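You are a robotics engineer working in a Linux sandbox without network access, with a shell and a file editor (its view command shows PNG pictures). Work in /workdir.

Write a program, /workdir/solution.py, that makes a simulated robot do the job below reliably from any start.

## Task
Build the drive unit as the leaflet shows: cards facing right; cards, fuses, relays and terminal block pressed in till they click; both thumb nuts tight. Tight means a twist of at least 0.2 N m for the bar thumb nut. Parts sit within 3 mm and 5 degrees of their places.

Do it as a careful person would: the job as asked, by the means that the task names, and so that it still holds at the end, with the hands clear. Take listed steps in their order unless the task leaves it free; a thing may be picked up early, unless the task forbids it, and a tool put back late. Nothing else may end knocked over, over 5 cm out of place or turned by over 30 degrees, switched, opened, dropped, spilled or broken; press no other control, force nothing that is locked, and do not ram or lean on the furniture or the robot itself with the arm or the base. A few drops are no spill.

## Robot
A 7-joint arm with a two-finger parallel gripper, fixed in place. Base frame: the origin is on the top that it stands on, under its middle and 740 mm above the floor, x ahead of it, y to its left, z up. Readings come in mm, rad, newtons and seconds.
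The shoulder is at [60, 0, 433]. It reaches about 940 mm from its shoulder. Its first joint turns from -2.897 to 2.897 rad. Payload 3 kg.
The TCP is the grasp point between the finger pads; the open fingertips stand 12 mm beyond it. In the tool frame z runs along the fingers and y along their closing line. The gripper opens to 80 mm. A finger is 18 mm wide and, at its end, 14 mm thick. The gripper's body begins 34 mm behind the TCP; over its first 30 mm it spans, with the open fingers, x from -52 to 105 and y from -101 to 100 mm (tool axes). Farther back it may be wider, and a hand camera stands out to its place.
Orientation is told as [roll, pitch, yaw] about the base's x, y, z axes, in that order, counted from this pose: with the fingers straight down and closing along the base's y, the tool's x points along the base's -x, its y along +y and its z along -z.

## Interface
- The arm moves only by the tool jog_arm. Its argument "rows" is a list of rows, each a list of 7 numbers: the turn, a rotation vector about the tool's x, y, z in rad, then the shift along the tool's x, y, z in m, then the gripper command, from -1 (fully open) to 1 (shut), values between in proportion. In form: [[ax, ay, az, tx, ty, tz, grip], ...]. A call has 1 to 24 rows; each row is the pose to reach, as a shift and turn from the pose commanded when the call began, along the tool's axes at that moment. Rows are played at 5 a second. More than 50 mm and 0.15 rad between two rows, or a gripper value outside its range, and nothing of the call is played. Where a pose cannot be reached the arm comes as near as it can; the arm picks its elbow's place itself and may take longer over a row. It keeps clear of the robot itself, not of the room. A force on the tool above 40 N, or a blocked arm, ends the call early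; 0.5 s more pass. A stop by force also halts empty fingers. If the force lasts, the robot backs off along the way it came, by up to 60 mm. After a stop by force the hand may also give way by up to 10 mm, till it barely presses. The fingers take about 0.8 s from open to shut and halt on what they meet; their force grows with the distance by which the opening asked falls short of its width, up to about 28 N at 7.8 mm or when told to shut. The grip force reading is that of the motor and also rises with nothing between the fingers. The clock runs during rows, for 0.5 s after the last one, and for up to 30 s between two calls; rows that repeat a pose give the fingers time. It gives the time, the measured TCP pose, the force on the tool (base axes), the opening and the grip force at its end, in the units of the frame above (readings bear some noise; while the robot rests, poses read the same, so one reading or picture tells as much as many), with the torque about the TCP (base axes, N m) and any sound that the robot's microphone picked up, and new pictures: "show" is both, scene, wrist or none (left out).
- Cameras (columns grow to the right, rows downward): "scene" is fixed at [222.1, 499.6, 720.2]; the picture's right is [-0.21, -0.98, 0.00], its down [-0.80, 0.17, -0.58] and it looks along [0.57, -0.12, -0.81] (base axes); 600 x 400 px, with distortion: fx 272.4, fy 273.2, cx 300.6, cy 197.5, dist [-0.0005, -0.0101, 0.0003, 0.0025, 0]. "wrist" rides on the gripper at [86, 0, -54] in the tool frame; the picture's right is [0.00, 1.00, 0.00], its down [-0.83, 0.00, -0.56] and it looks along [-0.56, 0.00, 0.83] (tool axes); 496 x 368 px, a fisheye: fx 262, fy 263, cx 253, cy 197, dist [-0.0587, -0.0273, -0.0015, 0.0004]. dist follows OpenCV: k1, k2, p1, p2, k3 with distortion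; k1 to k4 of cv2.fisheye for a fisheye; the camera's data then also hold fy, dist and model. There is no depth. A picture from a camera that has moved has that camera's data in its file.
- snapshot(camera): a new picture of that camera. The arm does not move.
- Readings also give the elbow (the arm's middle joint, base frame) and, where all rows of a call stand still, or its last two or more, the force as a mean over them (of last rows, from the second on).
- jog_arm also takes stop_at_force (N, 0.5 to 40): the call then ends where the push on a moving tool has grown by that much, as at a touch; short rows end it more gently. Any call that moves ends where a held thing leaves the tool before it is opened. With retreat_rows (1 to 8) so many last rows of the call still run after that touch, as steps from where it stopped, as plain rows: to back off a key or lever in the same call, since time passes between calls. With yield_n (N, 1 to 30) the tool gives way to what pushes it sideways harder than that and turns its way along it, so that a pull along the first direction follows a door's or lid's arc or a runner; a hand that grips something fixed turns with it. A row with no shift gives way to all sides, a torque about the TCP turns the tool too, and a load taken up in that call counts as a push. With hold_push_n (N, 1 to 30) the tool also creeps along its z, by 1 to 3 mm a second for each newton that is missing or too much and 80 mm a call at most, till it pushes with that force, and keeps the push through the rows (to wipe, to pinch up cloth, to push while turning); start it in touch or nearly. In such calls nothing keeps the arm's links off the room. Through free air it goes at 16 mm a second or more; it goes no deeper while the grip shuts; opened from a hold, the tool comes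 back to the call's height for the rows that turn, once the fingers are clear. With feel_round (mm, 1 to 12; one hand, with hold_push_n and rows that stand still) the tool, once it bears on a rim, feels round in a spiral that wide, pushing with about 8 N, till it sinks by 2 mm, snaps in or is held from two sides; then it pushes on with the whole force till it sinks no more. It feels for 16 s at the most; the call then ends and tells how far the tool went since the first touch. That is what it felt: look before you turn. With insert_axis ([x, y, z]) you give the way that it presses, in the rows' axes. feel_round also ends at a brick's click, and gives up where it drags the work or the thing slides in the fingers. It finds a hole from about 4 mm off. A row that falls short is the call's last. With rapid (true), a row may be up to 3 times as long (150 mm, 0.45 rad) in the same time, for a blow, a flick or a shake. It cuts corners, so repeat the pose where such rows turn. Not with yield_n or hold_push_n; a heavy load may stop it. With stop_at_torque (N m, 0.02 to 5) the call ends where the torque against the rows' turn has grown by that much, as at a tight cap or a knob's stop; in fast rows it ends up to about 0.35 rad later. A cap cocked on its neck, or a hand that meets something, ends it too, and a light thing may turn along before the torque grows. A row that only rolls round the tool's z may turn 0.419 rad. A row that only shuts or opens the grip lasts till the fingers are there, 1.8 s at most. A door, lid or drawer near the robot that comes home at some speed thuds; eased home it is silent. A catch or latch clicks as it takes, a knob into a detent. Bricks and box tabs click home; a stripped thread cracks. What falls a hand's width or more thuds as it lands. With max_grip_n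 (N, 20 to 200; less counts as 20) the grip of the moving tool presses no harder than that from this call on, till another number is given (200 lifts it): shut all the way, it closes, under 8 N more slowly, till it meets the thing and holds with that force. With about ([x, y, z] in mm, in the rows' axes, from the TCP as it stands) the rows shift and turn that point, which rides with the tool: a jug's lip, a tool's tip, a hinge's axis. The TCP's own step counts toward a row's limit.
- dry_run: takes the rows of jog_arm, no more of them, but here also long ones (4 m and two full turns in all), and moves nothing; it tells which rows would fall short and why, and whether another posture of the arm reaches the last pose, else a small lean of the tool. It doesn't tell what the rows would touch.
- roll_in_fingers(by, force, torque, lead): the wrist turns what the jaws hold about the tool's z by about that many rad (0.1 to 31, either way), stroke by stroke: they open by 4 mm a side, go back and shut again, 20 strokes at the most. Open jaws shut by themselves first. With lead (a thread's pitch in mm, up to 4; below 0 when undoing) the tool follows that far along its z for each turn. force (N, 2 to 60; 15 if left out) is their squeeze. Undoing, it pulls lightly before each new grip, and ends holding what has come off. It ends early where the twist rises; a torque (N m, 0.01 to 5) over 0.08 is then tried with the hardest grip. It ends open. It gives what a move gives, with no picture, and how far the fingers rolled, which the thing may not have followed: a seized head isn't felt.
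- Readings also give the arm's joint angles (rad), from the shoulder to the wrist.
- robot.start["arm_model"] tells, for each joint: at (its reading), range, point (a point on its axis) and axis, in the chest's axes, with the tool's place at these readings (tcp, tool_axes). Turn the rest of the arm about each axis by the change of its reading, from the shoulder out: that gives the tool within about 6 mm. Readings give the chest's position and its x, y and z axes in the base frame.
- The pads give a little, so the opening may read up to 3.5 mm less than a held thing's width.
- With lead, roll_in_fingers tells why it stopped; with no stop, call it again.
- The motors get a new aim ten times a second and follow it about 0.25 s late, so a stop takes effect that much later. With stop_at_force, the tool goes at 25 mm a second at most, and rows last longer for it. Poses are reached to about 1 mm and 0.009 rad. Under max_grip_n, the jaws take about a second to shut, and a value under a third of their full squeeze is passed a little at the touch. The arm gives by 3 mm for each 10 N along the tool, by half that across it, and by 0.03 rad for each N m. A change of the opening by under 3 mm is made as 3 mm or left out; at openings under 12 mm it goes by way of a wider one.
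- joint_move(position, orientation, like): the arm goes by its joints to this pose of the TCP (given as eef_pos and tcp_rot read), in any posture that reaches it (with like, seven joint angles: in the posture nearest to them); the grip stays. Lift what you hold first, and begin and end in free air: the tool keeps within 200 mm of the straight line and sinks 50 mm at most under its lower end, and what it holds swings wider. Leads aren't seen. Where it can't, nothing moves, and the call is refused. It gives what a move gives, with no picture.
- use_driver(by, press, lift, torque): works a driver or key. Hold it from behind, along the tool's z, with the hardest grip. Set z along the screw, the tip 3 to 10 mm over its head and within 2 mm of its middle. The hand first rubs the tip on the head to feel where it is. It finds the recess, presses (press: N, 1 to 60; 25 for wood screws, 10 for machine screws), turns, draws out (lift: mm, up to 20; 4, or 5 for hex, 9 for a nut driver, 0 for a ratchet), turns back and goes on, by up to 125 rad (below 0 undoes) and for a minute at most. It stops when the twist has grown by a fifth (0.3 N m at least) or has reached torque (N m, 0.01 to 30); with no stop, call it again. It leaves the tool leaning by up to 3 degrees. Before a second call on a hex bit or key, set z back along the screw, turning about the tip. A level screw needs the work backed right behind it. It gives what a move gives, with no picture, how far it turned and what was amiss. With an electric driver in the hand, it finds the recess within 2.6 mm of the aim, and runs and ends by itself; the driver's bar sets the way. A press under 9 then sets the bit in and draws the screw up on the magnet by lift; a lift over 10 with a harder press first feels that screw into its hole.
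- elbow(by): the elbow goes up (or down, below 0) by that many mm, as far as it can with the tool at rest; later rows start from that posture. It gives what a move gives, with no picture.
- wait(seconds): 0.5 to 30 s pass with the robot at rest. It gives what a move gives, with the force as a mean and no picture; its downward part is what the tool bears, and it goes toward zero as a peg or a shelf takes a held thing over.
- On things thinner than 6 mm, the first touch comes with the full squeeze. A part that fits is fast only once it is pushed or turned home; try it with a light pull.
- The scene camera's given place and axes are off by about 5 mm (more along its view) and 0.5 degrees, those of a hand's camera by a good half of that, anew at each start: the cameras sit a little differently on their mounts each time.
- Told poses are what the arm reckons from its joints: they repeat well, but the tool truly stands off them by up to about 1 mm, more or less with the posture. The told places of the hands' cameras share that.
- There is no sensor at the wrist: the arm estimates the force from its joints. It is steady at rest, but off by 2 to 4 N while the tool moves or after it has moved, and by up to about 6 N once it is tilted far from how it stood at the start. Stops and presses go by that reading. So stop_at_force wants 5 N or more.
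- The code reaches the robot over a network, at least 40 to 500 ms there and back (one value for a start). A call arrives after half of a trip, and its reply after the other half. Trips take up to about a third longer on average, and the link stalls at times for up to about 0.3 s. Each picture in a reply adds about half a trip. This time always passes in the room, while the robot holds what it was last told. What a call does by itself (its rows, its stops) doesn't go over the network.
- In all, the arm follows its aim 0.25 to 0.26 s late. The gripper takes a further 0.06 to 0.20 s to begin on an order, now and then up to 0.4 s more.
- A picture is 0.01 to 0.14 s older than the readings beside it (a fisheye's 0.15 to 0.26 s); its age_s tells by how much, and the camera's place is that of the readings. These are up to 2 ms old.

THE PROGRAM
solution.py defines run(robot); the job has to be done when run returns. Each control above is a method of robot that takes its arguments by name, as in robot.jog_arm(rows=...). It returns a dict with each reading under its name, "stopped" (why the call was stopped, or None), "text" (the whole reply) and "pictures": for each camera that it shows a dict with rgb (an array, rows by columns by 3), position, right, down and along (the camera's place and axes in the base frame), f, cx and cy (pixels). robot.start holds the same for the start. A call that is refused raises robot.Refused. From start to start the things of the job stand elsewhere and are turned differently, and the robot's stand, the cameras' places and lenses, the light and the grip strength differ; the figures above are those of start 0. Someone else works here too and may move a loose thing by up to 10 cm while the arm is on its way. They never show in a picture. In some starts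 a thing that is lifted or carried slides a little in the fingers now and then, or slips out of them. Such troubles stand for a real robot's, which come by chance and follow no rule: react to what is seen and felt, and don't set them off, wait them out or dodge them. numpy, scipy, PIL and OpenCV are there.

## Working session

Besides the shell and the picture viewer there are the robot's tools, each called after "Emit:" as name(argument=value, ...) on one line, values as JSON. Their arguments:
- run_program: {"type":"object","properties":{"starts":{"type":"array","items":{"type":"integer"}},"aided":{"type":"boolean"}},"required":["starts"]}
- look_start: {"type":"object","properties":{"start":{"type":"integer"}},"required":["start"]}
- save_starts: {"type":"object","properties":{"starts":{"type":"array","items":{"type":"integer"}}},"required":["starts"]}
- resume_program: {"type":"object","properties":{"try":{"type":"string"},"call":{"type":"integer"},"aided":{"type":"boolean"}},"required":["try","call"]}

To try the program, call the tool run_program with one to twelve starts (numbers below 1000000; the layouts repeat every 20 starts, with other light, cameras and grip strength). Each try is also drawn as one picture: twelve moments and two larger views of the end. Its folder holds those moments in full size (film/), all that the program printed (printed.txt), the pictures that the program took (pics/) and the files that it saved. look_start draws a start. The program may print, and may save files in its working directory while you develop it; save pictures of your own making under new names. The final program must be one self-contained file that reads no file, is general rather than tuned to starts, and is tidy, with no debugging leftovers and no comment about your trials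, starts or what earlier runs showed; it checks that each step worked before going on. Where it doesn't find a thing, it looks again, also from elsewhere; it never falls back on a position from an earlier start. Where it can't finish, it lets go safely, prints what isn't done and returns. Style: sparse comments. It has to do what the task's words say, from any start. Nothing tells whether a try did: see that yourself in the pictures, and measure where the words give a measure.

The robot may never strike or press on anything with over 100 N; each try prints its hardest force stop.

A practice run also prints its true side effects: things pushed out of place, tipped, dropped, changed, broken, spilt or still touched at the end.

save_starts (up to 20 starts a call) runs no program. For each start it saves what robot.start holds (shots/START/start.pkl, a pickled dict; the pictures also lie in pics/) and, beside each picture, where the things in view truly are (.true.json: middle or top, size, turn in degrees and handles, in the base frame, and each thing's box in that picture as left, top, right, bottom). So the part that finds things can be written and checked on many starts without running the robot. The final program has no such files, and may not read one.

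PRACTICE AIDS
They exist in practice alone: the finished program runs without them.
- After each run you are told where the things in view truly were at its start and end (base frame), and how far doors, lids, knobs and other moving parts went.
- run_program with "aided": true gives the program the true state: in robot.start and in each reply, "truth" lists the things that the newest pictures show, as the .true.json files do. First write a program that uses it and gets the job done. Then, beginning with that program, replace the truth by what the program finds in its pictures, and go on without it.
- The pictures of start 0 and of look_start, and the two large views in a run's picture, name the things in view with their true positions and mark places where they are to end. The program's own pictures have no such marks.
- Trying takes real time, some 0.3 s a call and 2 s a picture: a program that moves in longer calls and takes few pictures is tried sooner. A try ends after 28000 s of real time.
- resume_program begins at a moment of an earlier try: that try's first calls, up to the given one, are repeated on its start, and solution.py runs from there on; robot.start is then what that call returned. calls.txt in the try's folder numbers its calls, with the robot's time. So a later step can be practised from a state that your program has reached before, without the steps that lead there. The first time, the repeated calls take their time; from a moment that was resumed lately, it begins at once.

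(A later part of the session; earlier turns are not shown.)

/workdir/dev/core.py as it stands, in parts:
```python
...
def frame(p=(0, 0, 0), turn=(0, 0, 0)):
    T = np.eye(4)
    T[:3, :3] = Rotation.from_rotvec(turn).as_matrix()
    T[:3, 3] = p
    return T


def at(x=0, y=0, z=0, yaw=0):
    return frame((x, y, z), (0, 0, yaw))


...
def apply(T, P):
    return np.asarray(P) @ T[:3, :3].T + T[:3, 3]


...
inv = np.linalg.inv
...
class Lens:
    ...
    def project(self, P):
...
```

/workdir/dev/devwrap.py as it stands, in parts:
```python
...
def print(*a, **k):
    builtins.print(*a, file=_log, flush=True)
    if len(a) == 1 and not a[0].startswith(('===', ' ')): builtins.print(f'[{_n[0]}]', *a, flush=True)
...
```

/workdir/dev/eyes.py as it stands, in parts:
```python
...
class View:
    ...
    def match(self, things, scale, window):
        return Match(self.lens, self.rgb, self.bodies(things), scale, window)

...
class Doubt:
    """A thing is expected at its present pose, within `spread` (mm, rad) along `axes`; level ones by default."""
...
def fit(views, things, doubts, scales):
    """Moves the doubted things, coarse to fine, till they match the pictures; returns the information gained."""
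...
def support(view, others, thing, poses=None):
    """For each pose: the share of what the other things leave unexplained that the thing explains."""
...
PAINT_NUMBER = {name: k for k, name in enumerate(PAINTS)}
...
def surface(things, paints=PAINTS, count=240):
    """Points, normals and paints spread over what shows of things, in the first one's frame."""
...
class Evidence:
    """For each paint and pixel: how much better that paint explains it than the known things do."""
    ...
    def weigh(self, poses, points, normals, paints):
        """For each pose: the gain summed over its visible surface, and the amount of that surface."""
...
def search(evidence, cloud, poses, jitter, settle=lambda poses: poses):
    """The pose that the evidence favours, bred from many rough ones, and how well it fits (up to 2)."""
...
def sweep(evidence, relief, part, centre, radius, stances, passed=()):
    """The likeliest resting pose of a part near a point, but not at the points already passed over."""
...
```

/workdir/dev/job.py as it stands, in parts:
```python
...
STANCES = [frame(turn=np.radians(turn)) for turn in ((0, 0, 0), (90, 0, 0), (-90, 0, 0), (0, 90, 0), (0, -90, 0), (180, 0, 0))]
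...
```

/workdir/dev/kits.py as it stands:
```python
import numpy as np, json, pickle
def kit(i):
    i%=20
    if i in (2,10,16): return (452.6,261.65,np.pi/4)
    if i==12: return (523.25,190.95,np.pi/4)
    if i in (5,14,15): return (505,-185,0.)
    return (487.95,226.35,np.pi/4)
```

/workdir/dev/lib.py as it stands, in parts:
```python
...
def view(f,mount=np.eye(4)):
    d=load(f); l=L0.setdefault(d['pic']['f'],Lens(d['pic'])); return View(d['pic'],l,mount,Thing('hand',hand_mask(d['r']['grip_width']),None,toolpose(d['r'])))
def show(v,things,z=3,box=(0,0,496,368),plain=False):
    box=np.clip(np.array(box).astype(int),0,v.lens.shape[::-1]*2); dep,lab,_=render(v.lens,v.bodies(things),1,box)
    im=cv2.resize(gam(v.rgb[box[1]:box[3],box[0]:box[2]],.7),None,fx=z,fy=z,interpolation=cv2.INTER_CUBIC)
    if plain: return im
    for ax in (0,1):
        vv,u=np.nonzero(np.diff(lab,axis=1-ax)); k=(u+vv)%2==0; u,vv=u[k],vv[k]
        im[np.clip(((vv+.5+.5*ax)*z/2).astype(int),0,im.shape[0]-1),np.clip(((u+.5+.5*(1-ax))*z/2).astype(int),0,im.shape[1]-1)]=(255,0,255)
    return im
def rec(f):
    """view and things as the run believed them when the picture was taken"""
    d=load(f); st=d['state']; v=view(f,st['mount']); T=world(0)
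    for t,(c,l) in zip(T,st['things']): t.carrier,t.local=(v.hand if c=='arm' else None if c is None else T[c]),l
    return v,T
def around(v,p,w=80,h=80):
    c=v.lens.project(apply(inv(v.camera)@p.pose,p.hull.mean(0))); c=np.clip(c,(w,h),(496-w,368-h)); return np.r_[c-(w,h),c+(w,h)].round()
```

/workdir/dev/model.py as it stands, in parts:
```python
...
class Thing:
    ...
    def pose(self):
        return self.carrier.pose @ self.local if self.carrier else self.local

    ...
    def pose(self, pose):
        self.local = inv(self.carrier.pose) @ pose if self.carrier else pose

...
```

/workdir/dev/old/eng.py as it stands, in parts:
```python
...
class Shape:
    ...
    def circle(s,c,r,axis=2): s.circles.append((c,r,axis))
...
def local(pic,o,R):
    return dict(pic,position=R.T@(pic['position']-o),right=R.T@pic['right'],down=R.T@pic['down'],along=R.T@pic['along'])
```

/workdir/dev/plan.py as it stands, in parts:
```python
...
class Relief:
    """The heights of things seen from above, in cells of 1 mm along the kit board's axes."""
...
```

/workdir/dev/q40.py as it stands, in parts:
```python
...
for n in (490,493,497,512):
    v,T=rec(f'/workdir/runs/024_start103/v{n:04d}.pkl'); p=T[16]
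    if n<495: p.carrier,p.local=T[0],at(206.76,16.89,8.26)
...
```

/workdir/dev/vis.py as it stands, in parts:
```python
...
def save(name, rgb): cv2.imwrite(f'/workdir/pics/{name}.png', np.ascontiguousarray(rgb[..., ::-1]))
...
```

```bash
cd /workdir/runs; sed -n '/=== part 13/,/=== part 14/p' 024_start101/log.txt | cut -c1-230
```

```text
=== part 13 clamp bar call 456 real 834s cpu 126s
457 dry every row is in reach 2.2s
   grasp (array([0., 2., 0.]), array([-0. , -0.4, 15. ]), 22)
458 732s fetch.pick 1 tcp [ -0.4 -19.5 189.5] F [-0.4  0.1  0.4] w 32.0 
459 734s pick.go 8 tcp [  -0.9 -124.    91.5] F [-0.4  0.1  0.6] w 32.0 q [ 0.2  0.6  0.   2.2  0.   0.3 -0.6] 
460 735s look.look 1 tcp [  -0.8 -124.    91.4] F [-0.4 -0.1  0.8] w 32.0 
   fit clamp bar [ 0.4 -0.5  0.  -0.  -0.  -2.3] 0.1s
   fit clamp bar [-0.3  0.1  0.1 -0.1 -0.3 -0.5] kit board [ 0.7 -0.4 -0.2  0.4 -0.5 -0.3] chassis [-1.4  0.5  0.7  5.   2.   2.6] 2.0s
   like clamp bar [72]
461 739s fetch.pick 4 tcp [   0.3 -123.8   53.3] F [-0.5 -0.5  0.1] w 32.0 
462 740s look.look 1 tcp [   0.1 -123.7   53.1] F [-0.4 -0.6  0.1] w 32.0 
   fit clamp bar [-0.2  0.2  0.   0.   0.1 -1.8] 0.0s
   fit clamp bar [-0.4  0.1  0.2  0.1 -0.5  1.3] kit board [ 0.7  0.1 -0.   1.2 -0.6 -2.3] chassis [ 0.1  0.5  0.5  8.6 -8.8  0.2] 1.4s
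   like clamp bar [68]
463 744s fetch.pick 3 tcp [  -0.1 -124.5   32.2] F [-0.9 -0.1  0. ] w 32.0 
464 745s fetch.pick 1 tcp [   0.  -124.8   32.2] F [-0.4 -0.1  0.1] w 21.1 
465 746s fetch.pick 2 seat [  37.3 -142.2  -55.2  -10.1    6.     3.8] F [-0.1 -1.  -0.2] w 21.1 
466 749s align.go 11 seat [ 0.5  1.2 68.6 -5.1  6.   1.8] F [-0.2  0.1 -1.1] w 21.1 q [ 0.4  0.2  0.1  2.6  0.1  0.3 -0.4] 
467 752s insert.align 4 seat [ 0.8 -0.1 33.1 -1.2 -3.1 -7.1] F [-0.3 -0.9 -0.4] w 21.1 
468 752s look.look 1 seat [ 0.6 -0.1 33.1 -1.2 -1.1 -7.1] F [ 0.1 -1.  -0.4] w 21.1 
   fit chassis [  0.2  -0.7  -1.3 -16.1   8.3  -1.3] clamp bar [-0.2 -0.5  1.  -0.8  4.4  0.8] 2.7s
   like clamp bar [40 37 35 33 31 29 28 27 25 24 23 22 21]
469 756s insert.align 1 seat [-0.8 -0.1 21.7  2.2 -3.   3.8] F [-0.9  0.5 -0.7] w 21.1 
470 757s look.look 1 seat [-0.7 -0.2 21.9  2.2 -3.   3.8] F [-1.   0.6 -1. ] w 21.1 
   fit chassis [0.  0.2 0.1 0.  0.6 0.5] clamp bar [-0.  -0.5  1.3  6.1  2.7 -0.1] 2.3s
   like clamp bar [49 45 42 40 38 37 36 35 34 33 31 30 28]
471 759s insert.align 1 seat [-0.6 -0.4 22.1  9.1 -5.3  2.5] F [-0.8  0.5 -0.8] w 21.1 
472 760s insert.align 1 seat [ 0.2  0.3 21.8  9.1 -5.3  2.5] F [-0.7  0.6 -1.7] w 21.1 
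473 761s insert.align 1 seat [ 0.2 -0.1 22.4 -2.9 -2.3  2.4] F [-0.1 -0.2 -0.8] w 21.1 
474 762s insert.lower 1 seat [ 0.2 -0.  19.5 -1.9 -0.3  2.4] F [-1.8  0.1 -1.3] w 21.1 
475 763s insert.lower 1 seat [-0.1  0.4 17.9 -1.9 -2.3  2.4] F [-0.1 -0.8 -0.9] w 21.1 
476 764s insert.lower 1 seat [ 0.2 -0.1 16.3  2.1 -0.3 -4.6] F [ 0.1 -0.4  0.3] w 21.1 
477 765s insert.lower 1 seat [ 0.4  0.2 14.8  2.1 -0.3 -2.6] F [-0.2 -0.8 -0.8] w 21.1 
478 766s insert.lower 1 seat [-0.5 -0.3  9.1  2.1 -0.3 -2.6] F [-1.2  0.1 -0.7] w 21.1 
479 767s insert.lower 1 seat [ 0.1  0.   6.5  2.1 -0.3 -2.6] F [-0.5 -0.5 -0.2] w 21.1 
480 768s insert.lower 1 seat [-0.  -0.1  4.2  2.1 -0.3 -2.6] F [-0.6 -0.3 -1.3] w 21.1 
481 769s insert.lower 1 seat [-0.4 -0.   2.1  2.1  1.7 -2.6] F [-0.9  0.1 -0.3] w 21.1 
482 770s insert.lower 1 seat [-0.2 -0.1  1.3  2.  -0.3  6.4] F [-1.3 -0.6  2.3] w 21.1 
483 771s insert.lower 1 seat [-0.2 -0.1  1.2  2.  -0.3  6.4] F [-3.2  0.2  8. ] w 21.1 
484 772s insert.lower 1 seat [-0.  -0.1  1.2  2.  -0.3  6.4] F [-4.2  0.5 11.1] w 21.1 
485 772s insert.lower 1 seat [ 0.  -0.2  1.2  2.   1.7  6.4] F [-2.  -0.3  3.8] w 21.1 
486 774s insert.let_go 1 seat [-0.  -0.1  1.2  2.  -0.3  6.4] F [-0.3 -0.3 -0. ] w 28.2 
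487 776s insert.let_go 3 tcp [-37.9  18.4 130.6] F [-0.6 -0.2 -0.3] w 28.2 
488 777s look.look 1 tcp [-37.9  18.4 130.4] F [-0.6 -0.2 -0.2] w 28.2 
   fit chassis [-0.3  0.2  0.3  4.3 -0.5  2.9] 0.8s
   like clamp bar [66 66 49 29]
clamp bar: it does not sit in its place
489 779s install.recover 1 tcp [-37.5  18.8 130.2] F [-0.6 -0.1 -0.3] w 28.2 
490 781s install.recover 4 tcp [-37.5  18.9 170.4] F [-0.4 -0.5 -0.2] w 28.2 
491 dry every row is in reach 0.3s
492 783s look_at.go 5 tcp [-37.2  18.9 229.9] F [0.2 0.4 0.5] w 28.2 q [ 0.5  0.1  0.   2.6 -0.   0.5  0. ] 
493 784s look.look 1 tcp [-37.3  18.8 229.8] F [0.4 0.1 0.6] w 28.2 
   fit kit board [-1.3 -0.1 -0.3 -0.  -0.5  2.3] chassis [ 1.3 -0.5 -0.1 -4.7  1.8 -3.3] 0.5s
   hunt 1.9579386 [-36.51  16.92  19.77  -0.    -0.    -2.97]
494 dry every row is in reach 1.0s
495 789s look_at.go 8 tcp [-37.2  16.8 139.7] F [0.5 0.1 0.8] w 28.2 q [ 0.6  0.4 -0.   2.5  0.1  0.2  0.6] 
496 790s look.look 1 tcp [-37.3  16.9 139.8] F [0.2 0.1 0.9] w 28.2 
   fit kit board [-0.4  0.6 -0.2 -3.1  0.6  1.7] chassis [ 0.7  0.1  0.6  1.8  0.4 -2.5] 1.3s
497 dry every row is in reach 0.5s
498 794s look_at.go 14 tcp [-37.8  15.9 140.5] F [-0.  -1.8  0.6] w 28.2 q [ 0.2  0.4  0.2  2.5 -0.3  0.3 -0.5] 
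499 795s look.look 1 tcp [-37.8  15.8 140.6] F [ 0.1 -1.9  0.5] w 28.2 
   fit kit board [ 0.3  0.3 -0.2 -2.2 -1.6 -2. ] chassis [-0.2 -0.6 -0.1  4.4 -0.6  1.9] 0.4s
   like clamp bar [ 0 57 15 12 36 39  0 -4  0]
   like clamp bar [ 4 59 46 -1 29 30 -7  6  2]
   hunted [ 0.02  0.58  0.31  0.06  0.32  0.34 -0.04  0.01  0.01] [-1.94  0.93  1.24 -0.52  0.52  0.91  0.15  0.1  -0.58] 1 False [-36.05  17.13  92.86  -0.    -0.     0.01]
500 821s press.go 6 tcp [-37.5  18.  155.2] F [ 0.7  0.3 -0.2] w 28.2 q [ 0.3  0.3  0.2  2.6 -0.2  0.3 -0.2] 
501 823s advance.press 1 tcp [-37.4  17.9 155.1] F [ 0.5  0.4 -0.3] w 0.0 
502 824s advance.press 1 tcp [-37.9  18.7 136.4] F [-1.2  0.5  0.6] w 0.0 
503 824s press.lower 1 tcp [-37.8  18.8 134.4] F [-0.7  0.8 -0.8] w 0.0 
504 826s press.lower 1 tcp [-37.2  18.2 133.2] F [-0.3 -0.6 -0.6] w 0.0 
505 826s press.lower 1 tcp [-37.4  18.2 130.8] F [-0.2 -0.4 -0. ] w 0.0 
506 827s press.lower 1 tcp [-37.5  18.2 128.6] F [-0.9  0.1  0.2] w 0.0 
507 828s press.lower 1 tcp [-37.5  18.2 126.5] F [-0.4 -0.3  0.1] w 0.0 
508 829s press.lower 1 tcp [-37.7  17.8 121.8] F [-1.2 -0.8  0.4] w 0.0 
509 830s press.lower 1 tcp [-37.2  17.6 118.2] F [ 0.8 -0.4  1.2] w 0.0 
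510 831s press.lower 1 tcp [-37.1  17.5 115.8] F [ 0.1 -0.2 -0.2] w 0.0 
511 832s press.lower 1 tcp [-37.9  18.4 114.1] F [-1.3 -0.5  0.3] w 0.0 
512 833s press.lower 1 tcp [-37.3  18.  113. ] F [-2.1  1.7  3.6] w 0.0 
513 834s press.lower 1 tcp [-37.3  18.  112.9] F [-4.7  1.7 10.1] w 0.0 
514 835s press.lower 1 tcp [-37.3  18.  112.9] F [-5.6  1.9 12.6] w 0.0 
515 836s press.lower 1 tcp [-37.2  18.  112.9] F [-7.2  2.2 17.6] w 0.0 
516 837s press.lower 1 tcp [-37.2  18.  112.9] F [-8.1  2.5 20.1] w 0.0 
517 838s press.lower 1 tcp [-37.2  18.  112.9] F [-10.6   3.7  27. ] w 0.0 
518 839s press.lower 1 tcp [-37.2  18.  112.9] F [-11.    3.5  29. ] w 0.0 
519 840s press.lower 1 tcp [-37.2  18.  112.9] F [-12.    3.6  31.5] w 0.0 
520 841s press.lower 1 tcp [-37.   17.9 113. ] F [-9.3  1.  26.9] w 0.0 stopped in row 1: the force on the tool passed its limit at 40 N (the readings are from after the stop); the commanded pose is now the measured one
clamp bar: the hand met something
521 842s install.recover 1 tcp [-37.   17.9 113. ] F [-0.4 -1.3  0.2] w 0.0 
522 843s install.recover 1 tcp [-37.2  18.  113. ] F [-1.6  0.4 -0. ] w 8.2 
523 846s install.recover 6 tcp [-37.4  17.9 162.4] F [-0.6 -0.7 -0.6] w 8.2 
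524 847s press.go 3 tcp [-37.2  17.7 155.8] F [-0.  -0.6  0.2] w 8.2 q [ 0.3  0.3  0.2  2.6 -0.2  0.3 -0.2] 
525 848s advance.press 1 tcp [-37.2  17.7 155.8] F [ 0.1 -0.6  0.3] w 0.0 
526 849s advance.press 1 tcp [-37.8  17.9 136.9] F [ 0.4 -0.6  0.4] w 0.0 
527 850s press.lower 1 tcp [-37.3  18.5 134.8] F [-0.2  0.1  0.1] w 0.0 
528 851s press.lower 1 tcp [-37.6  18.3 133.2] F [ 0.4  0.  -0.4] w 0.0 
529 852s press.lower 1 tcp [-37.3  18.3 131.4] F [-0.6 -0.4  1.3] w 0.0 
530 853s press.lower 1 tcp [-37.4  18.4 129.1] F [-0.7 -0.4  0.4] w 0.0 
531 854s press.lower 1 tcp [-38.2  17.9 126.4] F [0.8 0.5 0.5] w 0.0 
532 855s press.lower 1 tcp [-37.3  17.8 121.7] F [-0.6  0.1  0.9] w 0.0 
533 856s press.lower 1 tcp [-37.3  17.6 118.7] F [-0.4  0.7  0. ] w 0.0 
534 856s press.lower 1 tcp [-37.5  18.  116.3] F [ 1.  -0.7  1. ] w 0.0 
535 857s press.lower 1 tcp [-37.4  18.2 114.2] F [0.5 0.2 0.5] w 0.0 
536 858s press.lower 1 tcp [-37.5  18.  112.9] F [-0.4 -0.5  2.4] w 0.0 
537 859s press.lower 1 tcp [-37.4  18.  112.8] F [-2.5 -0.1  9.1] w 0.0 
538 860s press.lower 1 tcp [-37.4  18.  112.8] F [-3.7  0.3 12.1] w 0.0 
539 861s press.lower 1 tcp [-37.4  18.  112.8] F [-5.7  0.9 18. ] w 0.0 
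540 862s press.lower 1 tcp [-37.4  18.  112.8] F [-6.5  1.1 20.3] w 0.0 
541 863s press.lower 1 tcp [-37.3  17.9 112.8] F [-8.   1.6 25. ] w 0.0 
542 864s press.lower 1 tcp [-37.3  18.  112.8] F [-9.2  2.  28.5] w 0.0 
543 865s press.lower 1 tcp [-37.2  17.9 112.8] F [-10.    2.2  31. ] w 0.0 
544 866s press.lower 1 tcp [-37.   17.8 112.8] F [-11.8   2.7  36.2] w 0.0 
545 867s press.lower 1 tcp [-37.   17.8 112.8] F [-0.   1.1  8.5] w 0.0 
546 868s advance.press 3 tcp [-37.8  17.8 134.8] F [-0.3  0.7 -0.7] w 0.0 
547 870s withdraw.go 6 tcp [  0.2 -20.1 190.2] F [1.1 0.4 0.7] w 0.0 q [ 0.2  0.3  0.2  2.4 -0.1  0.4 -0.2] 
=== part 14 thumb nut call 547 real 1009s cpu 165s
```

```bash
cd /workdir/dev; cat > slides.py <<'E'
import re,glob,sys,numpy as np
for f in sorted(sum((glob.glob(f'/workdir/runs/{p}*/log.txt') for p in sys.argv[1:]),[])):
    out=[];part=None;seen=set()
    for l in open(f):
        if l.startswith('=== part'): part=l.split()[2]
        m=re.match(r'   like [a-z ]+ \[(.*)\]',l)
        if m:
            v=np.array(m[1].split(),int)
            if len(v)==13 and v.argmax()>0 and v.max()>v[0]+3 and part not in seen: out.append(f'{part}:{v.argmax()*1.2:.1f}'); seen.add(part)
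        if 'left the tool' in l: out.append(f'{part}:OUT')
    if out: print(f[14:-8],*out)
E
python3 slides.py 018 019 020 022 024; cat > clicks.py <<'E'
import re,glob,sys,numpy as np,collections
R=collections.defaultdict(list)
for f in sorted(sum((glob.glob(f'/workdir/runs/{p}*/log.txt') for p in sys.argv[1:]),[])):
    for sec in open(f).read().split('=== part ')[1:]:
        name=sec.split()[1]; F=[]
        for l in sec.split('\n'):
            m=re.search(r'insert\.(lower|align) .* F \[(.*?)\]',l)
            if m:
                F.append(np.array(m[2].split(),float))
                if 'snap' in l or 'click' in l:
                    R[name].append((max(x[2] for x in F)-F[0][2], max(np.linalg.norm(x) for x in F))); break
for k,v in R.items(): v=np.array(v); print(k,len(v),np.percentile(v[:,0],(0,50,90,99,100)).round(1),v[:,1].max().round(1))
E
python3 clicks.py 018 019 020 022 024; cd ../runs;  sed -n '/^21[3-7] /,/^229 /p' 024_start109/log.txt | cut -c1-200 | head -30
```

```text
019_start1 0:2.4 1:2.4 2:2.4 3:2.4 4:2.4 5:2.4 6:14.4 7:2.4 8:2.4 9:2.4 10:2.4 11:2.4 12:2.4 13:2.4 14:2.4 15:2.4
019_start11 0:2.4 1:2.4 2:OUT 2:3.6 3:2.4 4:2.4 5:2.4 6:2.4 7:2.4 8:2.4 9:3.6 10:2.4 11:2.4 12:2.4 13:2.4 14:2.4 15:2.4
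019_start12 0:2.4 1:2.4 2:2.4 3:2.4 4:2.4 5:2.4 6:2.4 7:2.4 8:2.4 9:3.6 10:2.4 11:2.4 12:2.4 13:2.4 14:2.4 15:2.4
019_start14 0:2.4 1:2.4 2:2.4 3:2.4 4:2.4 5:2.4 6:2.4 7:2.4 8:2.4 9:1.2 10:2.4 11:2.4 12:2.4 13:2.4 14:2.4 15:2.4
019_start17 0:2.4 1:1.2 2:3.6 3:2.4 4:2.4 5:2.4 6:2.4 7:2.4 8:2.4 9:2.4 10:2.4 11:2.4 12:2.4 13:2.4 14:2.4 15:2.4
019_start5 0:2.4 1:2.4 2:3.6 3:2.4 4:2.4 5:2.4 6:2.4 7:3.6 8:2.4 9:2.4 10:2.4 11:2.4 12:2.4 13:2.4 14:2.4 15:2.4
019_start6 0:2.4 1:2.4 2:2.4 3:2.4 4:2.4 5:2.4 6:2.4 7:2.4 8:2.4 9:2.4 10:2.4 11:2.4 12:2.4 13:2.4 14:2.4 15:2.4
019_start7 0:2.4 1:2.4 2:2.4 3:2.4 4:2.4 5:2.4 6:2.4 7:2.4 8:2.4 9:2.4 10:2.4 11:2.4 12:2.4 13:2.4 14:2.4 15:2.4
019_start9 0:2.4 1:2.4 2:3.6 3:2.4 4:2.4 5:2.4 6:2.4 7:2.4 8:2.4 9:2.4 10:2.4 11:2.4 12:2.4 13:2.4 14:2.4
020_start0 0:2.4 1:2.4 2:3.6 3:2.4 4:2.4 5:2.4 6:4.8 7:2.4 8:1.2 9:3.6 10:2.4 11:2.4 12:2.4 13:2.4 14:2.4 15:2.4
020_start13 0:2.4 1:2.4 2:2.4 3:2.4 4:2.4 5:2.4 6:2.4 7:2.4 8:2.4 9:2.4 10:2.4 11:2.4 12:2.4 13:2.4 14:2.4 15:2.4
020_start18 0:2.4 1:2.4 2:1.2 3:2.4 4:2.4 5:2.4 6:2.4 7:2.4 8:2.4 9:2.4 10:2.4 11:2.4 12:2.4 13:2.4 14:2.4 15:2.4
020_start19 0:2.4 1:2.4 2:2.4 3:2.4 4:2.4 5:2.4 6:9.6 7:2.4 8:2.4 9:8.4 10:2.4 11:1.2 12:2.4 13:2.4 14:2.4 15:2.4
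020_start8 0:2.4 1:2.4 2:2.4 3:2.4 4:2.4 5:2.4 6:6.0 7:2.4 8:2.4 9:2.4 10:2.4 11:2.4 12:2.4 13:2.4 14:2.4 15:2.4
020_start9 0:2.4 1:2.4 2:3.6 3:2.4 4:2.4 5:2.4 6:2.4 7:2.4 8:2.4 9:2.4 10:2.4 11:2.4 12:2.4 13:2.4 14:2.4 15:2.4
022_start21 9:6.0
022_start22 7:3.6
022_start23 4:1.2
022_start25 9:3.6 10:3.6
022_start28 5:14.4 8:1.2 9:1.2 12:2.4
022_start32 7:1.2
022_start34 3:1.2 7:1.2 11:1.2
024_start101 9:1.2
024_start103 10:3.6 14:OUT 15:OUT
024_start104 7:1.2
024_start106 11:1.2
024_start109 13:1.2 15:OUT
fuse 58 [ 6.   9.1 11.  20.1 20.3] 23.2
relay 57 [10.8 14.  15.9 17.6 17.8] 19.2
terminal 28 [10.1 16.  18.1 18.8 18.9] 20.6
processor 28 [ 8.8 11.6 12.9 13.3 13.4] 16.7
axis 140 [ 9.1 13.8 17.4 19.6 20. ] 22.0
213 334s insert.lower 1 seat [ 0.7  0.3  0.4 -1.   0.4  0.9] F [-3.6 -0.2 11.6] w 49.7 
214 334s insert.lower 1 seat [ 0.7  0.3  0.5 -1.  -1.6 -1.1] F [-0.5 -0.5  4.1] w 49.7 
215 336s insert.let_go 1 seat [ 0.4  0.5  0.4 -1.   0.4 -1.1] F [-1.3 -0.4 -0.4] w 55.6 
216 337s insert.let_go 3 tcp [129.3  28.9  85.3] F [-0.1 -0.8 -0.7] w 55.6 
217 338s look.look 1 tcp [129.3  29.   85.2] F [-0.1 -0.6 -0.7] w 55.6 
   fit chassis [ 0.2  0.1 -0.3  1.7 -1.9  0.3] 0.8s
   like fan [ 12  -1 -24 -50]
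fan: it does not sit in its place
218 340s install.recover 1 tcp [129.3  29.   85.2] F [-0.1 -0.7 -0.8] w 55.6 
219 342s install.recover 5 tcp [129.4  29.2 135.5] F [-1.1 -0.5 -1.4] w 55.6 
220 dry would fall short: row 23, 24 (row 23: joint 7 at its end (1 is at the shoulder); short by 2.0 mm and 1.885 rad; another posture of the arm reaches the last pose) 1.1s
221 dry would fall short: row 23, 24 (row 23: joint 7 at its end (1 is at the shoulder); short by 3.0 mm and 1.972 rad; another posture of the arm reaches the last pose) 1.0s
222 dry would fall short: row 23, 24 (row 23: joint 2, 7 at its end (1 is at the shoulder); short by 3.0 mm and 1.815 rad; another posture of the arm reaches the last pose) 1.0s
223 dry would fall short: row 23, 24 (row 23: joint 7 at its end (1 is at the shoulder); short by 3.0 mm and 1.798 rad; another posture of the arm reaches the last pose) 1.3s
224 dry would fall short: row 23, 24 (row 23: joint 7 at its end (1 is at the shoulder); short by 3.0 mm and 2.025 rad; another posture of the arm reaches the last pose) 1.1s
225 dry every row is in reach 0.1s
226 348s look_at.go 24 tcp [129.8  30.2 229.5] F [-1.2 -0.9 -2.1] w 55.6 q [ 0.3  0.5  0.3  2.  -0.2  0.7 -0.7] 
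227 349s look.look 1 tcp [129.9  30.1 229.5] F [-1.2 -0.9 -2.2] w 55.6 
   fit kit board [ 0.1  0.5 -0.2 -1.3  3.5  1.2] chassis [ 0.3 -0.6 -0.6  1.4 -3.4  1.4] 0.3s
   hunt 1.1055167 [148.32  53.21  29.68   0.6   -1.49   0.6 ]
228 dry every row is in reach 0.5s
229 354s look_at.go 15 tcp [130.4  36.4 140.3] F [-0.4 -1.4  0.5] w 55.6 q [ 0.6  0.6 -0.   2.   0.   0.5  0.7] 
```

```bash
cd /workdir/runs; sed -n '/=== part 4/,/=== part 5/p' 024_start110/log.txt | cut -c1-210 | head -90
```

```text
=== part 4 terminal block call 118 real 241s cpu 48s
119 dry every row is in reach 0.9s
   grasp (array([-0.,  0.,  0.]), array([-0.,  0., 24.]), 14)
120 209s fetch.pick 1 tcp [  1.  -19.5 189.7] F [ 2.4  0.3 -1.6] w 24.2 
121 212s pick.go 12 tcp [214.7  17.   91.8] F [ 0.4 -0.1 -1.2] w 24.2 q [ 0.6  0.9  0.1  1.6 -0.1  0.6 -0.1] 
122 212s look.look 1 tcp [214.7  17.   92. ] F [ 0.1 -0.  -1.3] w 24.2 
   fit terminal block [ -0.2  -3.6  -0.    0.    0.  -75.1] 0.1s
   fit terminal block [  10.7   -3.9    0.     0.    -0.  -141.5] kit board [ 0.5  0.6 -0.3 -0.8 -0.9 -3.4] chassis [-0.2 -1.2  1.4 -3.5  8.8  3.6] 2.6s
   like terminal block [25]
terminal block: it is not where it was
123 216s install.recover 1 tcp [214.7  17.   92. ] F [ 0.   0.  -1.5] w 24.2 
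124 218s install.recover 6 tcp [214.9  17.  141.6] F [ 2.  -1.  -0.1] w 24.2 
125 dry every row is in reach 0.1s
126 220s look_at.go 6 tcp [214.4  18.5 230.2] F [ 0.8  0.4 -3.1] w 24.2 q [ 0.7  0.6  0.   1.7 -0.   0.8  0. ] 
127 221s look.look 1 tcp [214.5  18.4 230. ] F [ 0.9  0.5 -3.2] w 24.2 
   fit kit board [ 0.6  0.1 -0.7 -2.3 -0.2 -2.6] chassis [ 0.2 -1.2 -0.7  1.6  1.6  1.4] 0.4s
   hunt 1.4419233 [268.71  27.21   8.68   0.     0.     0.1 ]
128 dry every row is in reach 0.6s
129 225s look_at.go 8 tcp [268.   27.3 141.5] F [ 0.4 -0.6 -1.3] w 24.2 q [ 0.8  1.  -0.1  1.3  0.1  0.8  0.6] 
130 225s look.look 1 tcp [268.   27.2 141.8] F [ 0.2 -0.6 -1.3] w 24.2 
   fit kit board [-0.4 -0.1  0.1  2.3 -0.   0.1] chassis [-0.1  0.6  0.5 -3.2 -1.1 -3. ] 0.2s
131 dry every row is in reach 0.3s
132 229s look_at.go 14 tcp [269.6  27.9 141.3] F [-0.5 -0.9 -1. ] w 24.2 q [ 0.6  1.   0.2  1.3 -0.2  0.8 -0.6] 
133 230s look.look 1 tcp [269.6  27.9 141.3] F [-0.6 -1.1 -1. ] w 24.2 
   fit kit board [ 0.4 -0.  -0.1  0.1 -0.7  1.2] chassis [ 0.2 -0.6  0.3  0.9 -1.6  2. ] 0.2s
   like terminal block [69 69 69 39 41 54 49 54]
   like terminal block [60 61 61 33 38 30 33 53]
   hunted [0.64 0.65 0.65 0.36 0.39 0.42 0.41 0.53] [1.35 1.38 1.45 0.63 0.33 0.55 0.68 1.28] 2 False [267.92  26.98   8.48   0.     0.     0.04]
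134 dry every row is in reach 3.5s
   grasp (array([ -0.,   0., -15.]), array([-2.1,  0. , 26.7]), 14)
135 244s pick.go 9 tcp [265.7  27.3  95.2] F [ 0.8 -0.6 -1.1] w 24.2 q [ 0.6  1.   0.1  1.6 -0.1  0.3 -0.1] 
136 244s look.look 1 tcp [265.5  27.1  94.7] F [ 0.8 -0.7 -0.7] w 24.2 
   fit terminal block [  0.2   0.1   0.    0.1  -0.1 -45.3] 0.0s
   fit terminal block [ 0.1  0.1 -0.1  0.3  1.  -0.4] kit board [-0.2  0.7  0.8 -1.6  0.2 -2.2] chassis [-0.  -0.   0.   0.1  0.   0. ] 0.7s
   like terminal block [69]
137 247s fetch.pick 4 tcp [265.7  27.3  56.9] F [ 0.6 -0.5 -0.2] w 24.2 
138 248s look.look 1 tcp [265.7  27.2  57. ] F [ 0.7 -0.3 -0. ] w 24.2 
   fit terminal block [ -1.    0.5  -0.    0.1   0.  -15.1] 0.1s
   fit terminal block [-0.1 -0.1 -0.1 -0.5  1.6  4.3] kit board [ 0.1  0.9 -0.3  0.8 -1.  -1.5] chassis [-0.   0.  -0.   0.   0.  -0.1] 0.8s
   like terminal block [70]
139 250s fetch.pick 3 tcp [265.9  28.2  34.5] F [ 0.6 -0.4 -0.8] w 24.2 
140 252s fetch.pick 1 tcp [265.9  28.2  34.7] F [ 0.5 -0.4 -0.1] w 13.1 
141 253s fetch.pick 3 seat [157.9  84.3   9.2   6.2   7.1  44.9] F [ 1.5 -0.9 -2. ] w 13.1 
142 256s align.go 11 seat [-0.3 -0.1 59.1  3.3 -1.   2.2] F [-0.6  0.5 -2. ] w 13.1 q [ 0.4  0.7  0.1  2.2 -0.1  0.  -0.2] 
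143 258s insert.align 4 seat [-0.   0.  23.3 -1.5  0.  -2.1] F [-0.  -1.6 -1.9] w 13.1 
144 258s look.look 1 seat [-0.2  0.1 22.9 -1.5  0.  -2.1] F [ 0.1 -1.5 -1.3] w 13.1 
   fit chassis [-0.5 -0.4  0.6  0.7  4.1  3.8] terminal block [-0.4  0.2 -0.1  0.7  7.1 -3.8] 0.6s
   like terminal block [63 55 51 49 49 46 44 44 43 41 42 42 39]
145 260s insert.align 1 seat [ 0.5  0.1 12.  -2.5  1.1 -1. ] F [ 0.3 -0.6 -1. ] w 13.1 
146 261s look.look 1 seat [ 0.4  0.1 11.9 -2.5  3.1 -1. ] F [ 0.6 -0.6 -1.4] w 13.1 
   fit chassis [ 0.2  0.1 -0.1  0.1  0.2 -0.4] terminal block [-0.1  0.1 -0.2 -1.1  3.5 -4. ] 0.8s
   like terminal block [42 37 42 36 39 35 28 29 26 19 20 27 25]
147 263s insert.lower 1 seat [ 0.3 -0.2 10.3 -4.4 -0.7 -0.7] F [ 0.1  0.6 -1.6] w 13.1 
148 263s insert.lower 1 seat [ 0.3 -0.2  8.2 -4.4 -0.7 -0.7] F [ 0.1 -0.3 -1.2] w 13.1 
149 264s insert.lower 1 seat [ 0.5 -0.3  7.4 -4.4 -2.7 -0.7] F [-2.   0.7  3.3] w 13.1 
150 265s insert.lower 1 seat [ 0.4 -0.3  7.4 -4.4 -4.7 -0.7] F [-3.3  1.3  6.4] w 13.1 
151 266s insert.lower 1 seat [ 0.4 -0.3  7.4 -6.3 -6.7  0.7] F [-5.3  1.6 10.6] w 13.1 
152 266s insert.lower 1 seat [ 0.4 -0.4  7.3 -6.3 -7.7  0.7] F [-6.3  1.8 13. ] w 13.1 
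153 267s insert.lower 1 seat [-0.1 -0.4  6.9 -3.5 -1.7 -0.5] F [-3.7  1.3  6.2] w 13.1 
terminal block: it did not go in
154 268s install.recover 1 seat [-0.1 -0.4  6.9 -3.5 -1.7 -0.5] F [-3.8  1.3  6.2] w 13.1 
155 271s install.recover 6 seat [-0.6 -0.5 54.3 -3.5 -0.7 -0.5] F [ 0.8 -1.4 -1.7] w 13.1 
156 272s align.go 3 seat [-0.4  0.1 59.   4.3 -0.7 -0.3] F [ 0.1  0.4 -2.9] w 13.1 q [ 0.3  0.7  0.2  2.2 -0.1  0.  -0.2] 
157 274s insert.align 4 seat [-0.8  0.1 22.4  4.3 -0.7 -0.3] F [ 0.8 -0.9 -0.7] w 13.1 
158 275s look.look 1 seat [-0.7  0.1 22.7  4.3 -0.7 -0.3] F [ 0.8 -0.8 -0.5] w 13.1 
   fit chassis [ 0.  -0.3  0.1  0.3  0.4  0.1] terminal block [-0.5 -0.2  0.3 -1.9  2.3 -4.7] 1.0s
   like terminal block [62 52 49 46 47 42 41 41 39 39 40 40 37]
159 276s insert.align 1 seat [-0.7  0.2 12.5 -6.7 -0.9  3.5] F [ 0.4 -0.9 -1.9] w 13.1 
160 277s look.look 1 seat [-1.1  0.1 12.4 -6.7  1.1  3.5] F [ 0.4 -0.9 -2.1] w 13.1 
   fit chassis [-0.3  0.3  0.1  0.3 -0.9  0.3] terminal block [-1.2  0.1  0.6 -0.2  2.4 -0.1] 0.9s
   like terminal block [43 38 39 34 38 30 29 29 20 18 22 26 21]
161 279s insert.align 1 seat [-1.5  0.1 12.5 -5.2  2.1  7.8] F [ 0.4 -0.9 -2.2] w 13.1 
162 280s insert.align 1 seat [-0.7 -0.1 12.4  3.5  2.2 -2.8] F [ 0.9  0.4 -1.9] w 13.1 
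163 280s insert.lower 1 seat [-0.6  0.1 10.2  3.5  2.2 -0.8] F [ 1.   0.4 -1. ] w 13.1 
164 281s insert.lower 1 seat [-0.7 -0.1  8.4  3.5  2.2 -0.8] F [ 1.3  1.2 -0.9] w 13.1 
165 282s insert.lower 1 seat [-0.8 -0.3  7.2 -6.2 -7.9 -2.5] F [-1.3  1.   2.6] w 13.1 
166 283s insert.lower 1 seat [-1.  -0.4  7.2  1.5 -2.8 -1.3] F [-3.2  1.6  6.2] w 13.1 
167 284s insert.lower 1 seat [-1.1 -0.4  7.1  1.5 -4.8 -1.3] F [-4.2  2.1  8.3] w 13.1 
168 284s insert.lower 1 seat [-1.1 -0.4  7.  -1.3 -6.8 -4.1] F [-6.2  1.3 12.6] w 13.1 
169 285s insert.lower 1 seat [-1.  -0.3  4.7  3.5  0.2 -0.8] F [ 0.9 -0.4 -1.1] w 13.1 
170 286s insert.lower 1 seat [-1.  -0.   2.8  3.5  0.2 -0.8] F [ 1.4 -1.  -1.4] w 13.1 
171 287s insert.lower 1 seat [-1.   0.2  2.3  2.5  0.2 -1.1] F [0.2 0.1 2.3] w 13.1 
172 287s insert.lower 1 seat [-1.1  0.1  2.2 -4.3  2.1 -0.9] F [-2.3  1.8  6.5] w 13.1 
173 288s insert.lower 1 seat [-1.1  0.   2.2 -4.3  2.1  0.1] F [-3.3  1.9  8.8] w 13.1 
174 289s insert.lower 1 seat [-1.  -0.   2.1 -6.2  0.1 -0.5] F [-5.2  2.3 13. ] w 13.1 
175 290s insert.lower 1 seat [-1.  -0.2  2.  -6.2  0.1 -0.5] F [-6.1  2.7 15.2] w 13.1 
176 290s insert.lower 1 seat [-1.2  0.   0.9 -4.3  2.1 -0.9] F [-5.8  2.6 17. ] w 13.1 heard: snap
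177 291s insert.lower 1 seat [-1.2 -0.1  0.9 -6.2  2.1 -1.4] F [-2.6  1.6  6.5] w 13.1 
178 293s insert.let_go 1 seat [-1.3 -0.1  0.8 -6.2  2.1 -1.4] F [ 0.   0.1 -1.3] w 20.2 
179 295s insert.let_go 3 tcp [108.2 -56.2  67.8] F [-0.3 -0.3 -1.7] w 20.2 
```

```bash
cd /workdir/dev; export OMP_NUM_THREADS=1 OPENBLAS_NUM_THREADS=1; cat b2.py | head -70; ls *.pkl *.json 2>/dev/null | head
```

```text
from lib import *
import sys
from multiprocessing import Pool
SPOTS=int(sys.argv[1])
def one(c):
    f,k,true,dropped=c; v,T=rec(f); p=T[2+k]; O=[t for t in T if t is not p]; rng=np.random.default_rng(k)
    if np.linalg.norm(apply(inv(v.camera),true))>330: return 0,9,0,np.zeros(3)
    # forget stray parts that the run had lost track of
    fit([v],O,[Doubt(T[0],SHIFTED),Doubt(T[1],SHIFTED)],(2,))
    centre=apply(p.pose,p.middle) if dropped else true+np.r_[rng.uniform(-60,60,2),0]
    rel=Relief(T[0],O); t=time.time()
    e=Evidence(v,O+[Thing('l',BEHIND_BOARD,T[0],at())])
    if SPOTS: e.spots(np.linalg.norm(np.ptp(p.hull,axis=0)))
    rough,q=sweep([e],rel,p,centre,170,STANCES)
    return np.linalg.norm((apply(rough,p.middle)-true)[:2]),q,time.time()-t,apply(inv(T[0].pose)@rough,p.middle)
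C=pickle.load(open('cases1.pkl','rb'))
with Pool(2) as P: R=P.map(one,C)
for name in dict.fromkeys(k.name for k,_,_ in LEAFLET):
    r=[(r,c,i) for i,(r,c) in enumerate(zip(R,C)) if LEAFLET[c[1]][0].name==name]
    ok=[x for x in r if x[0][0]<(70 if 'bar' in name else 35 if 'card' in name else 28)]
    print(name,len(ok),'/',len(r),'q',np.round(np.percentile([x[0][1] for x in ok] or [0],(0,25,50)),2),'bad',[(x[2],x[1][3],round(float(x[0][1]),2),*x[0][3][:2].round().astype(int).tolist()) for x in r if not any(x is y for y in ok)])
print(np.mean([r[2] for r in R]))
b7.pkl
cases1.pkl
ch5_0.pkl
cols.pkl
p2.pkl
```

```bash
cd /workdir/runs; grep -n "hunted" -B2 024_start103/log.txt | grep hunted | cut -c1-200 | awk 'NR%2==1' | head -12; sed -n '/^85[0-9] /,/^875 /p' 024_start103/log.txt | cut -c1-170 | tail -32; sed -n '/^87[5-9] /,/^895 /p' 024_start103/log.txt | cut -c1-170 | grep -v "fit" | head -24
```

```text
705:   hunted [0.42 0.44 0.42 0.4  0.39 0.39 0.39 0.46] [0.73 1.15 0.68 1.1  1.01 1.16 0.92 0.89] 0 False [206.76  16.89   8.26  -0.    -0.    -0.  ]
760:   hunted [0.41 0.4  0.42 0.39 0.38 0.43 0.36 0.41] [0.8  0.88 0.8  1.09 1.17 1.18 1.   0.88] 2 False [206.78  16.2    7.84   0.     0.    -0.02]
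814:   hunted [0.4  0.41 0.4  0.35 0.35 0.41 0.34 0.39] [0.59 1.05 0.87 1.14 1.12 1.2  1.17 0.79] 2 False [206.66  16.27   8.22   0.     0.    -0.02]
868:   hunted [0.42 0.44 0.42 0.38 0.37 0.42 0.38 0.42] [0.79 0.95 0.8  1.18 1.19 1.22 1.25 0.56] 2 False [206.46  16.17   7.95   0.     0.    -0.01]
922:   hunted [0.4  0.4  0.4  0.37 0.38 0.42 0.37 0.4 ] [0.76 1.27 0.81 1.03 1.02 0.97 0.94 0.77] 2 False [206.63  16.4    7.85   0.     0.     0.01]
1003:   hunted [0.4  0.42 0.41 0.37 0.36 0.42 0.36 0.4 ] [0.95 0.81 1.04 1.16 1.23 1.23 1.09 0.83] 2 False [206.71  16.34   8.19   0.     0.     0.16]
1057:   hunted [0.39 0.38 0.39 0.36 0.36 0.41 0.37 0.38] [0.74 1.13 0.87 1.13 1.09 1.17 1.13 1.02] 2 False [206.84  17.05   8.     0.     0.     0.14]
1111:   hunted [0.4  0.4  0.4  0.37 0.36 0.37 0.37 0.4 ] [0.73 1.02 0.84 1.09 1.07 1.12 1.04 0.69] 2 False [206.53  16.79   8.05   0.     0.     0.14]
1165:   hunted [0.41 0.42 0.41 0.37 0.38 0.42 0.36 0.4 ] [0.8  0.99 0.86 1.16 1.16 1.19 1.03 0.93] 2 False [206.81  16.22   7.76   0.     0.     0.14]
1223:   hunted [0.4  0.39 0.39 0.36 0.36 0.36 0.36 0.4 ] [0.76 0.96 0.78 1.06 1.12 1.08 1.14 0.94] 0 False [206.94  17.08   8.34  -0.    -0.     0.  ]
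1277:   hunted [0.41 0.4  0.4  0.39 0.37 0.42 0.38 0.4 ] [0.71 0.98 0.72 1.09 1.12 1.16 1.11 0.98] 0 False [206.57  16.49   8.4   -0.    -0.    -0.02]
1331:   hunted [0.4  0.42 0.4  0.37 0.37 0.42 0.36 0.41] [0.84 0.91 0.94 1.14 1.17 1.25 1.1  1.  ] 2 False [206.66  16.55   7.97   0.     0.    -0.03]
   grasp None
   grasp None
   grasp None
   grasp None
   grasp None
   grasp None
   grasp None
   grasp None
   grasp None
   grasp None
   grasp None
   grasp None
   grasp None
   grasp None
   grasp None
   grasp None
   grasp None
   grasp None
   grasp None
   grasp None
   grasp None
   grasp None
   grasp None
   grasp None
thumb nut: there is no way to take it
871 1623s install.recover 1 tcp [204.   17.2 139.5] F [-1.6 -1.4  0.9] w 36.1 
872 1625s install.recover 4 tcp [203.5  16.9 169.6] F [-1.8 -0.4  0.2] w 36.1 
873 1628s withdraw.go 11 tcp [ -0.3 -19.9 189.4] F [-0.9 -1.1  0.7] w 36.1 q [-0.   0.3  0.5  2.4 -0.3  0.5 -0.1] 
874 1629s withdraw.withdraw join tcp [  0.  -20.3 189.6] F [-2.1 -0.3 -0.1] w 36.1 q [ 0.4  0.3  0.   2.4 -0.   0.4 -0.3] 
FAILED 14
=== part 15 thumb nut call 874 real 1661s cpu 478s
875 dry every row is in reach 0.2s
875 dry every row is in reach 0.2s
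876 1632s look_at.go 11 tcp [205.2  17.3 230.4] F [-3.3 -0.3  0.6] w 36.1 q [ 0.6  0.6  0.   1.7 -0.   0.8  0. ] 
877 1633s look.look 1 tcp [205.2  17.1 230.6] F [-3.3 -0.3  0.7] w 36.1 
   hunt 0.68374395 [305.82  11.65  21.71  -1.19   1.23  -1.23]
878 dry every row is in reach 0.6s
879 1637s look_at.go 8 tcp [313.2  11.4 140.6] F [-1.8  0.1  2. ] w 36.1 q [ 0.7  1.2 -0.1  0.9  0.1  1.1  0.7] 
880 1638s look.look 1 tcp [313.2  11.4 141. ] F [-1.8 -0.5  2.1] w 36.1 
881 dry every row is in reach 0.2s
882 1641s look_at.go 14 tcp [312.3  10.6 140. ] F [-1.2  0.2  0.4] w 36.1 q [ 0.6  1.2  0.1  0.9 -0.1  1.1 -0.7] 
883 1642s look.look 1 tcp [312.1  10.8 139.9] F [-1.2  0.2  0.5] w 36.1 
   like thumb nut [76 76 76 76 42 28 46 27 51]
   like thumb nut [72 71 74 73 47 47 43 49 64]
   hunted [0.74 0.73 0.75 0.75 0.45 0.38 0.45 0.38 0.58] [0.95 0.93 0.93 0.9  0.93 1.02 0.97 1.06 0.71] 3 False [315.39  10.06   8.79   0.     0.     0.13]
   grasp None
884 dry every row is in reach 5.1s
   grasp (array([ -0.,   0., -10.]), array([-1.6,  0. , 19.9]), 26)
885 1654s pick.go 7 tcp [312.9  12.9  88.3] F [-2.8 -1.2  2.3] w 36.1 q [ 0.6  1.2  0.1  1.1 -0.   0.7 -0.3] 
886 1654s look.look 1 tcp [312.8  12.9  88.1] F [-2.8 -1.3  2.2] w 36.1 
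   like thumb nut [69]
887 1657s fetch.pick 4 tcp [312.5  14.1  50.7] F [-2.4 -1.4  1.3] w 36.1 
888 1658s look.look 1 tcp [312.6  14.   50.9] F [-2.5 -1.4  1.3] w 36.1 
   like thumb nut [70]
889 1660s fetch.pick 3 tcp [312.6  13.5  28.2] F [-2.8 -0.5  1.3] w 36.1 
890 1661s fetch.pick 1 tcp [312.4  13.5  28.8] F [-2.1 -0.4  1.9] w 24.8 
```

```bash
cd /workdir/dev; export OMP_NUM_THREADS=1 OPENBLAS_NUM_THREADS=1; cat > q41.py <<'E'
from lib import *
R='/workdir/runs/024_start103'
v1,T1=rec(f'{R}/v0490.pkl'); v2,T=rec(f'{R}/v0493.pkl'); p=T[16]; O=[t for t in T if t is not p]
ev=[Evidence(v,O) for v in (v1,v2)]; rel=Relief(T[0],O); c=apply(T[0].pose,(206,17,20))
rows=[]
for st in STANCES[1:3]:
    P,q=sweep(ev,rel,p,c,20,[st]); p.carrier=T[0]; p.pose=P; p.leaning=False
    a=[show(v,[p],2,around(v,p,40,40)) for v in (v1,v2)]
    s0=[support(v,O,p)[0] for v in (v1,v2)]
    for sc in ((4,2),(2,1)): fit([v1,v2],O+[p],[Doubt(p,p.spread)],sc)
    print(q,s0,[support(v,O,p)[0] for v in (v1,v2)],np.degrees(np.arctan2(*p.local[1::-1,2])),apply(p.local,p.middle))
    a+=[show(v,[p],2,around(v,p,40,40)) for v in (v1,v2)]
    for e in ev:
        b=(around(e.view,p,40,40)/2).astype(int); g=e.gain[PAINT_NUMBER['brass']][b[1]:b[1]+40,b[0]:b[0]+40]
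        a.append(cv2.resize(np.uint8((g+2)*63)[...,None].repeat(3,2),(160,160),interpolation=cv2.INTER_NEAREST))
    rows.append(np.hstack(a))
    c2=p.centre; P=p.pose
    for sc in (1,):
        poses=[frame(c2)@at(yaw=y)@frame(-c2)@P for y in np.radians(np.arange(0,360,20))]; t=time.time()
        print((np.mean([support(v,O,p,poses) for v in (v1,v2)],0)*100).round(),time.time()-t)
save('q8',np.vstack(rows))
E
python3 q41.py
```

```text
1.539112 [np.float64(0.2070436806924263), np.float64(0.2737059944620094)] [np.float64(0.239835724684481), np.float64(0.2625162129047597)] 177.23495649721534 [206.79  16.47  20.66]
[39. 35. 37. 42. 41. 37. 31. 31. 32. 35. 36. 35. 41. 43. 40. 35. 36. 38.] 0.5468082427978516
1.5058275 [np.float64(0.1730824381146573), np.float64(0.31324177175922663)] [np.float64(0.24283767849691484), np.float64(0.2860012198958144)] -179.6369792570248 [206.83  16.05  20.65]
[38. 36. 38. 41. 38. 34. 29. 29. 32. 35. 35. 35. 43. 43. 39. 34. 34. 36.] 0.6253650188446045
```

View /workdir/pics/q8.png

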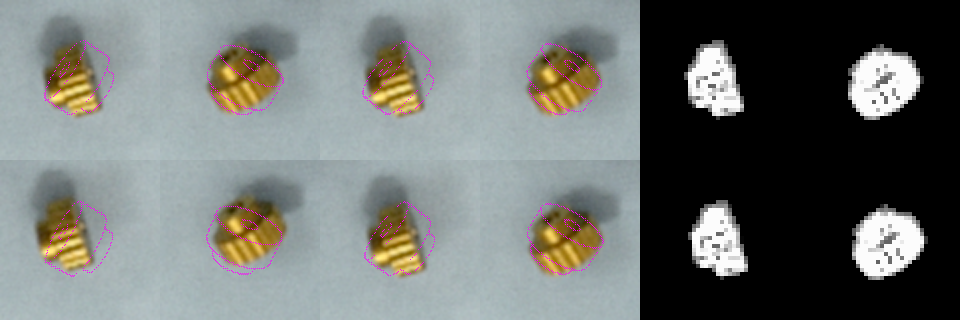

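```bash
cd /workdir/dev; export OMP_NUM_THREADS=1 OPENBLAS_NUM_THREADS=1; cat > q42.py <<'E'
from lib import *
R='/workdir/runs/024_start103'
v1,T1=rec(f'{R}/v0490.pkl'); v2,T=rec(f'{R}/v0493.pkl'); p=T[16]; O=[t for t in T if t is not p]
ev=[Evidence(v,O) for v in (v1,v2)]; rel=Relief(T[0],O); c=apply(T[0].pose,(206,17,20))
P,q=sweep(ev,rel,p,c,20,[STANCES[1]]); p.carrier=T[0]; p.pose=P; p.leaning=False; c2=p.centre
rows=[]; big=surface([p],count=3000)
for y in (0,70,250):
    p.pose=frame(c2)@at(yaw=np.radians(y))@frame(-c2)@P
    for sc in ((4,2),(2,1)): fit([v1,v2],O+[p],[Doubt(p,p.spread)],sc)
    print(y,np.round([support(v,O,p)[0] for v in (v1,v2)],2),np.degrees(np.arctan2(*p.local[1::-1,2])).round(),apply(p.local,p.middle),[np.ravel(e.weigh(p.pose[None],*surface([p]))).round() for e in ev],[(np.ravel(e.weigh(p.pose[None],*big))*.08).round() for e in ev])
    rows+=[show(v,[p],3,around(v,p,35,35)) for v in (v1,v2)]
save('q8',np.hstack(rows))
E
python3 q42.py
```

```text
0 [0.24 0.26] 177.0 [206.79  16.47  20.66] [array([62., 44.], dtype=float32), array([76., 50.], dtype=float32)] [array([65., 48.], dtype=float32), array([74., 55.], dtype=float32)]
70 [0.24 0.34] -105.0 [206.49  18.3   20.68] [array([-9., 39.], dtype=float32), array([64., 46.], dtype=float32)] [array([ 5., 36.], dtype=float32), array([72., 51.], dtype=float32)]
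250 [0.33 0.47] 60.0 [204.7   14.88  20.68] [array([18., 31.], dtype=float32), array([69., 47.], dtype=float32)] [array([22., 35.], dtype=float32), array([61., 42.], dtype=float32)]
```

View /workdir/pics/q8.png

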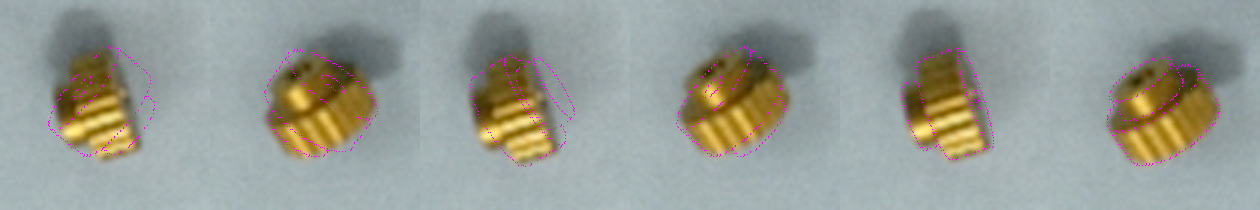

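```bash
cd /workdir/dev; export OMP_NUM_THREADS=1 OPENBLAS_NUM_THREADS=1; cat >> q42.py <<'E'
ims=[]
for pose in (P,p.pose):
  for e in ev:
    b=(around(e.view,p,36,36)/2).astype(int); g=e.gain[PAINT_NUMBER['brass']][b[1]:b[1]+36,b[0]:b[0]+36]
    im=cv2.resize(np.uint8((g+2)*63)[...,None].repeat(3,2),(288,288),interpolation=cv2.INTER_NEAREST)
    M=inv(e.view.camera)@pose; s=apply(M,big[0]); f=-(s*(big[1]@M[:3,:3].T)).sum(1)/np.linalg.norm(s,axis=1)
    for (u,v),w in zip((e.view.lens.project(s)/2+.25-b[:2])*8,f):
        if w>0: cv2.circle(im,(int(u),int(v)),1,(255,int(255*(1-w)),0),-1)
    ims.append(im)
save('q8',np.hstack(ims))
E
python3 q42.py >/dev/null
```

```text
(no output)
```

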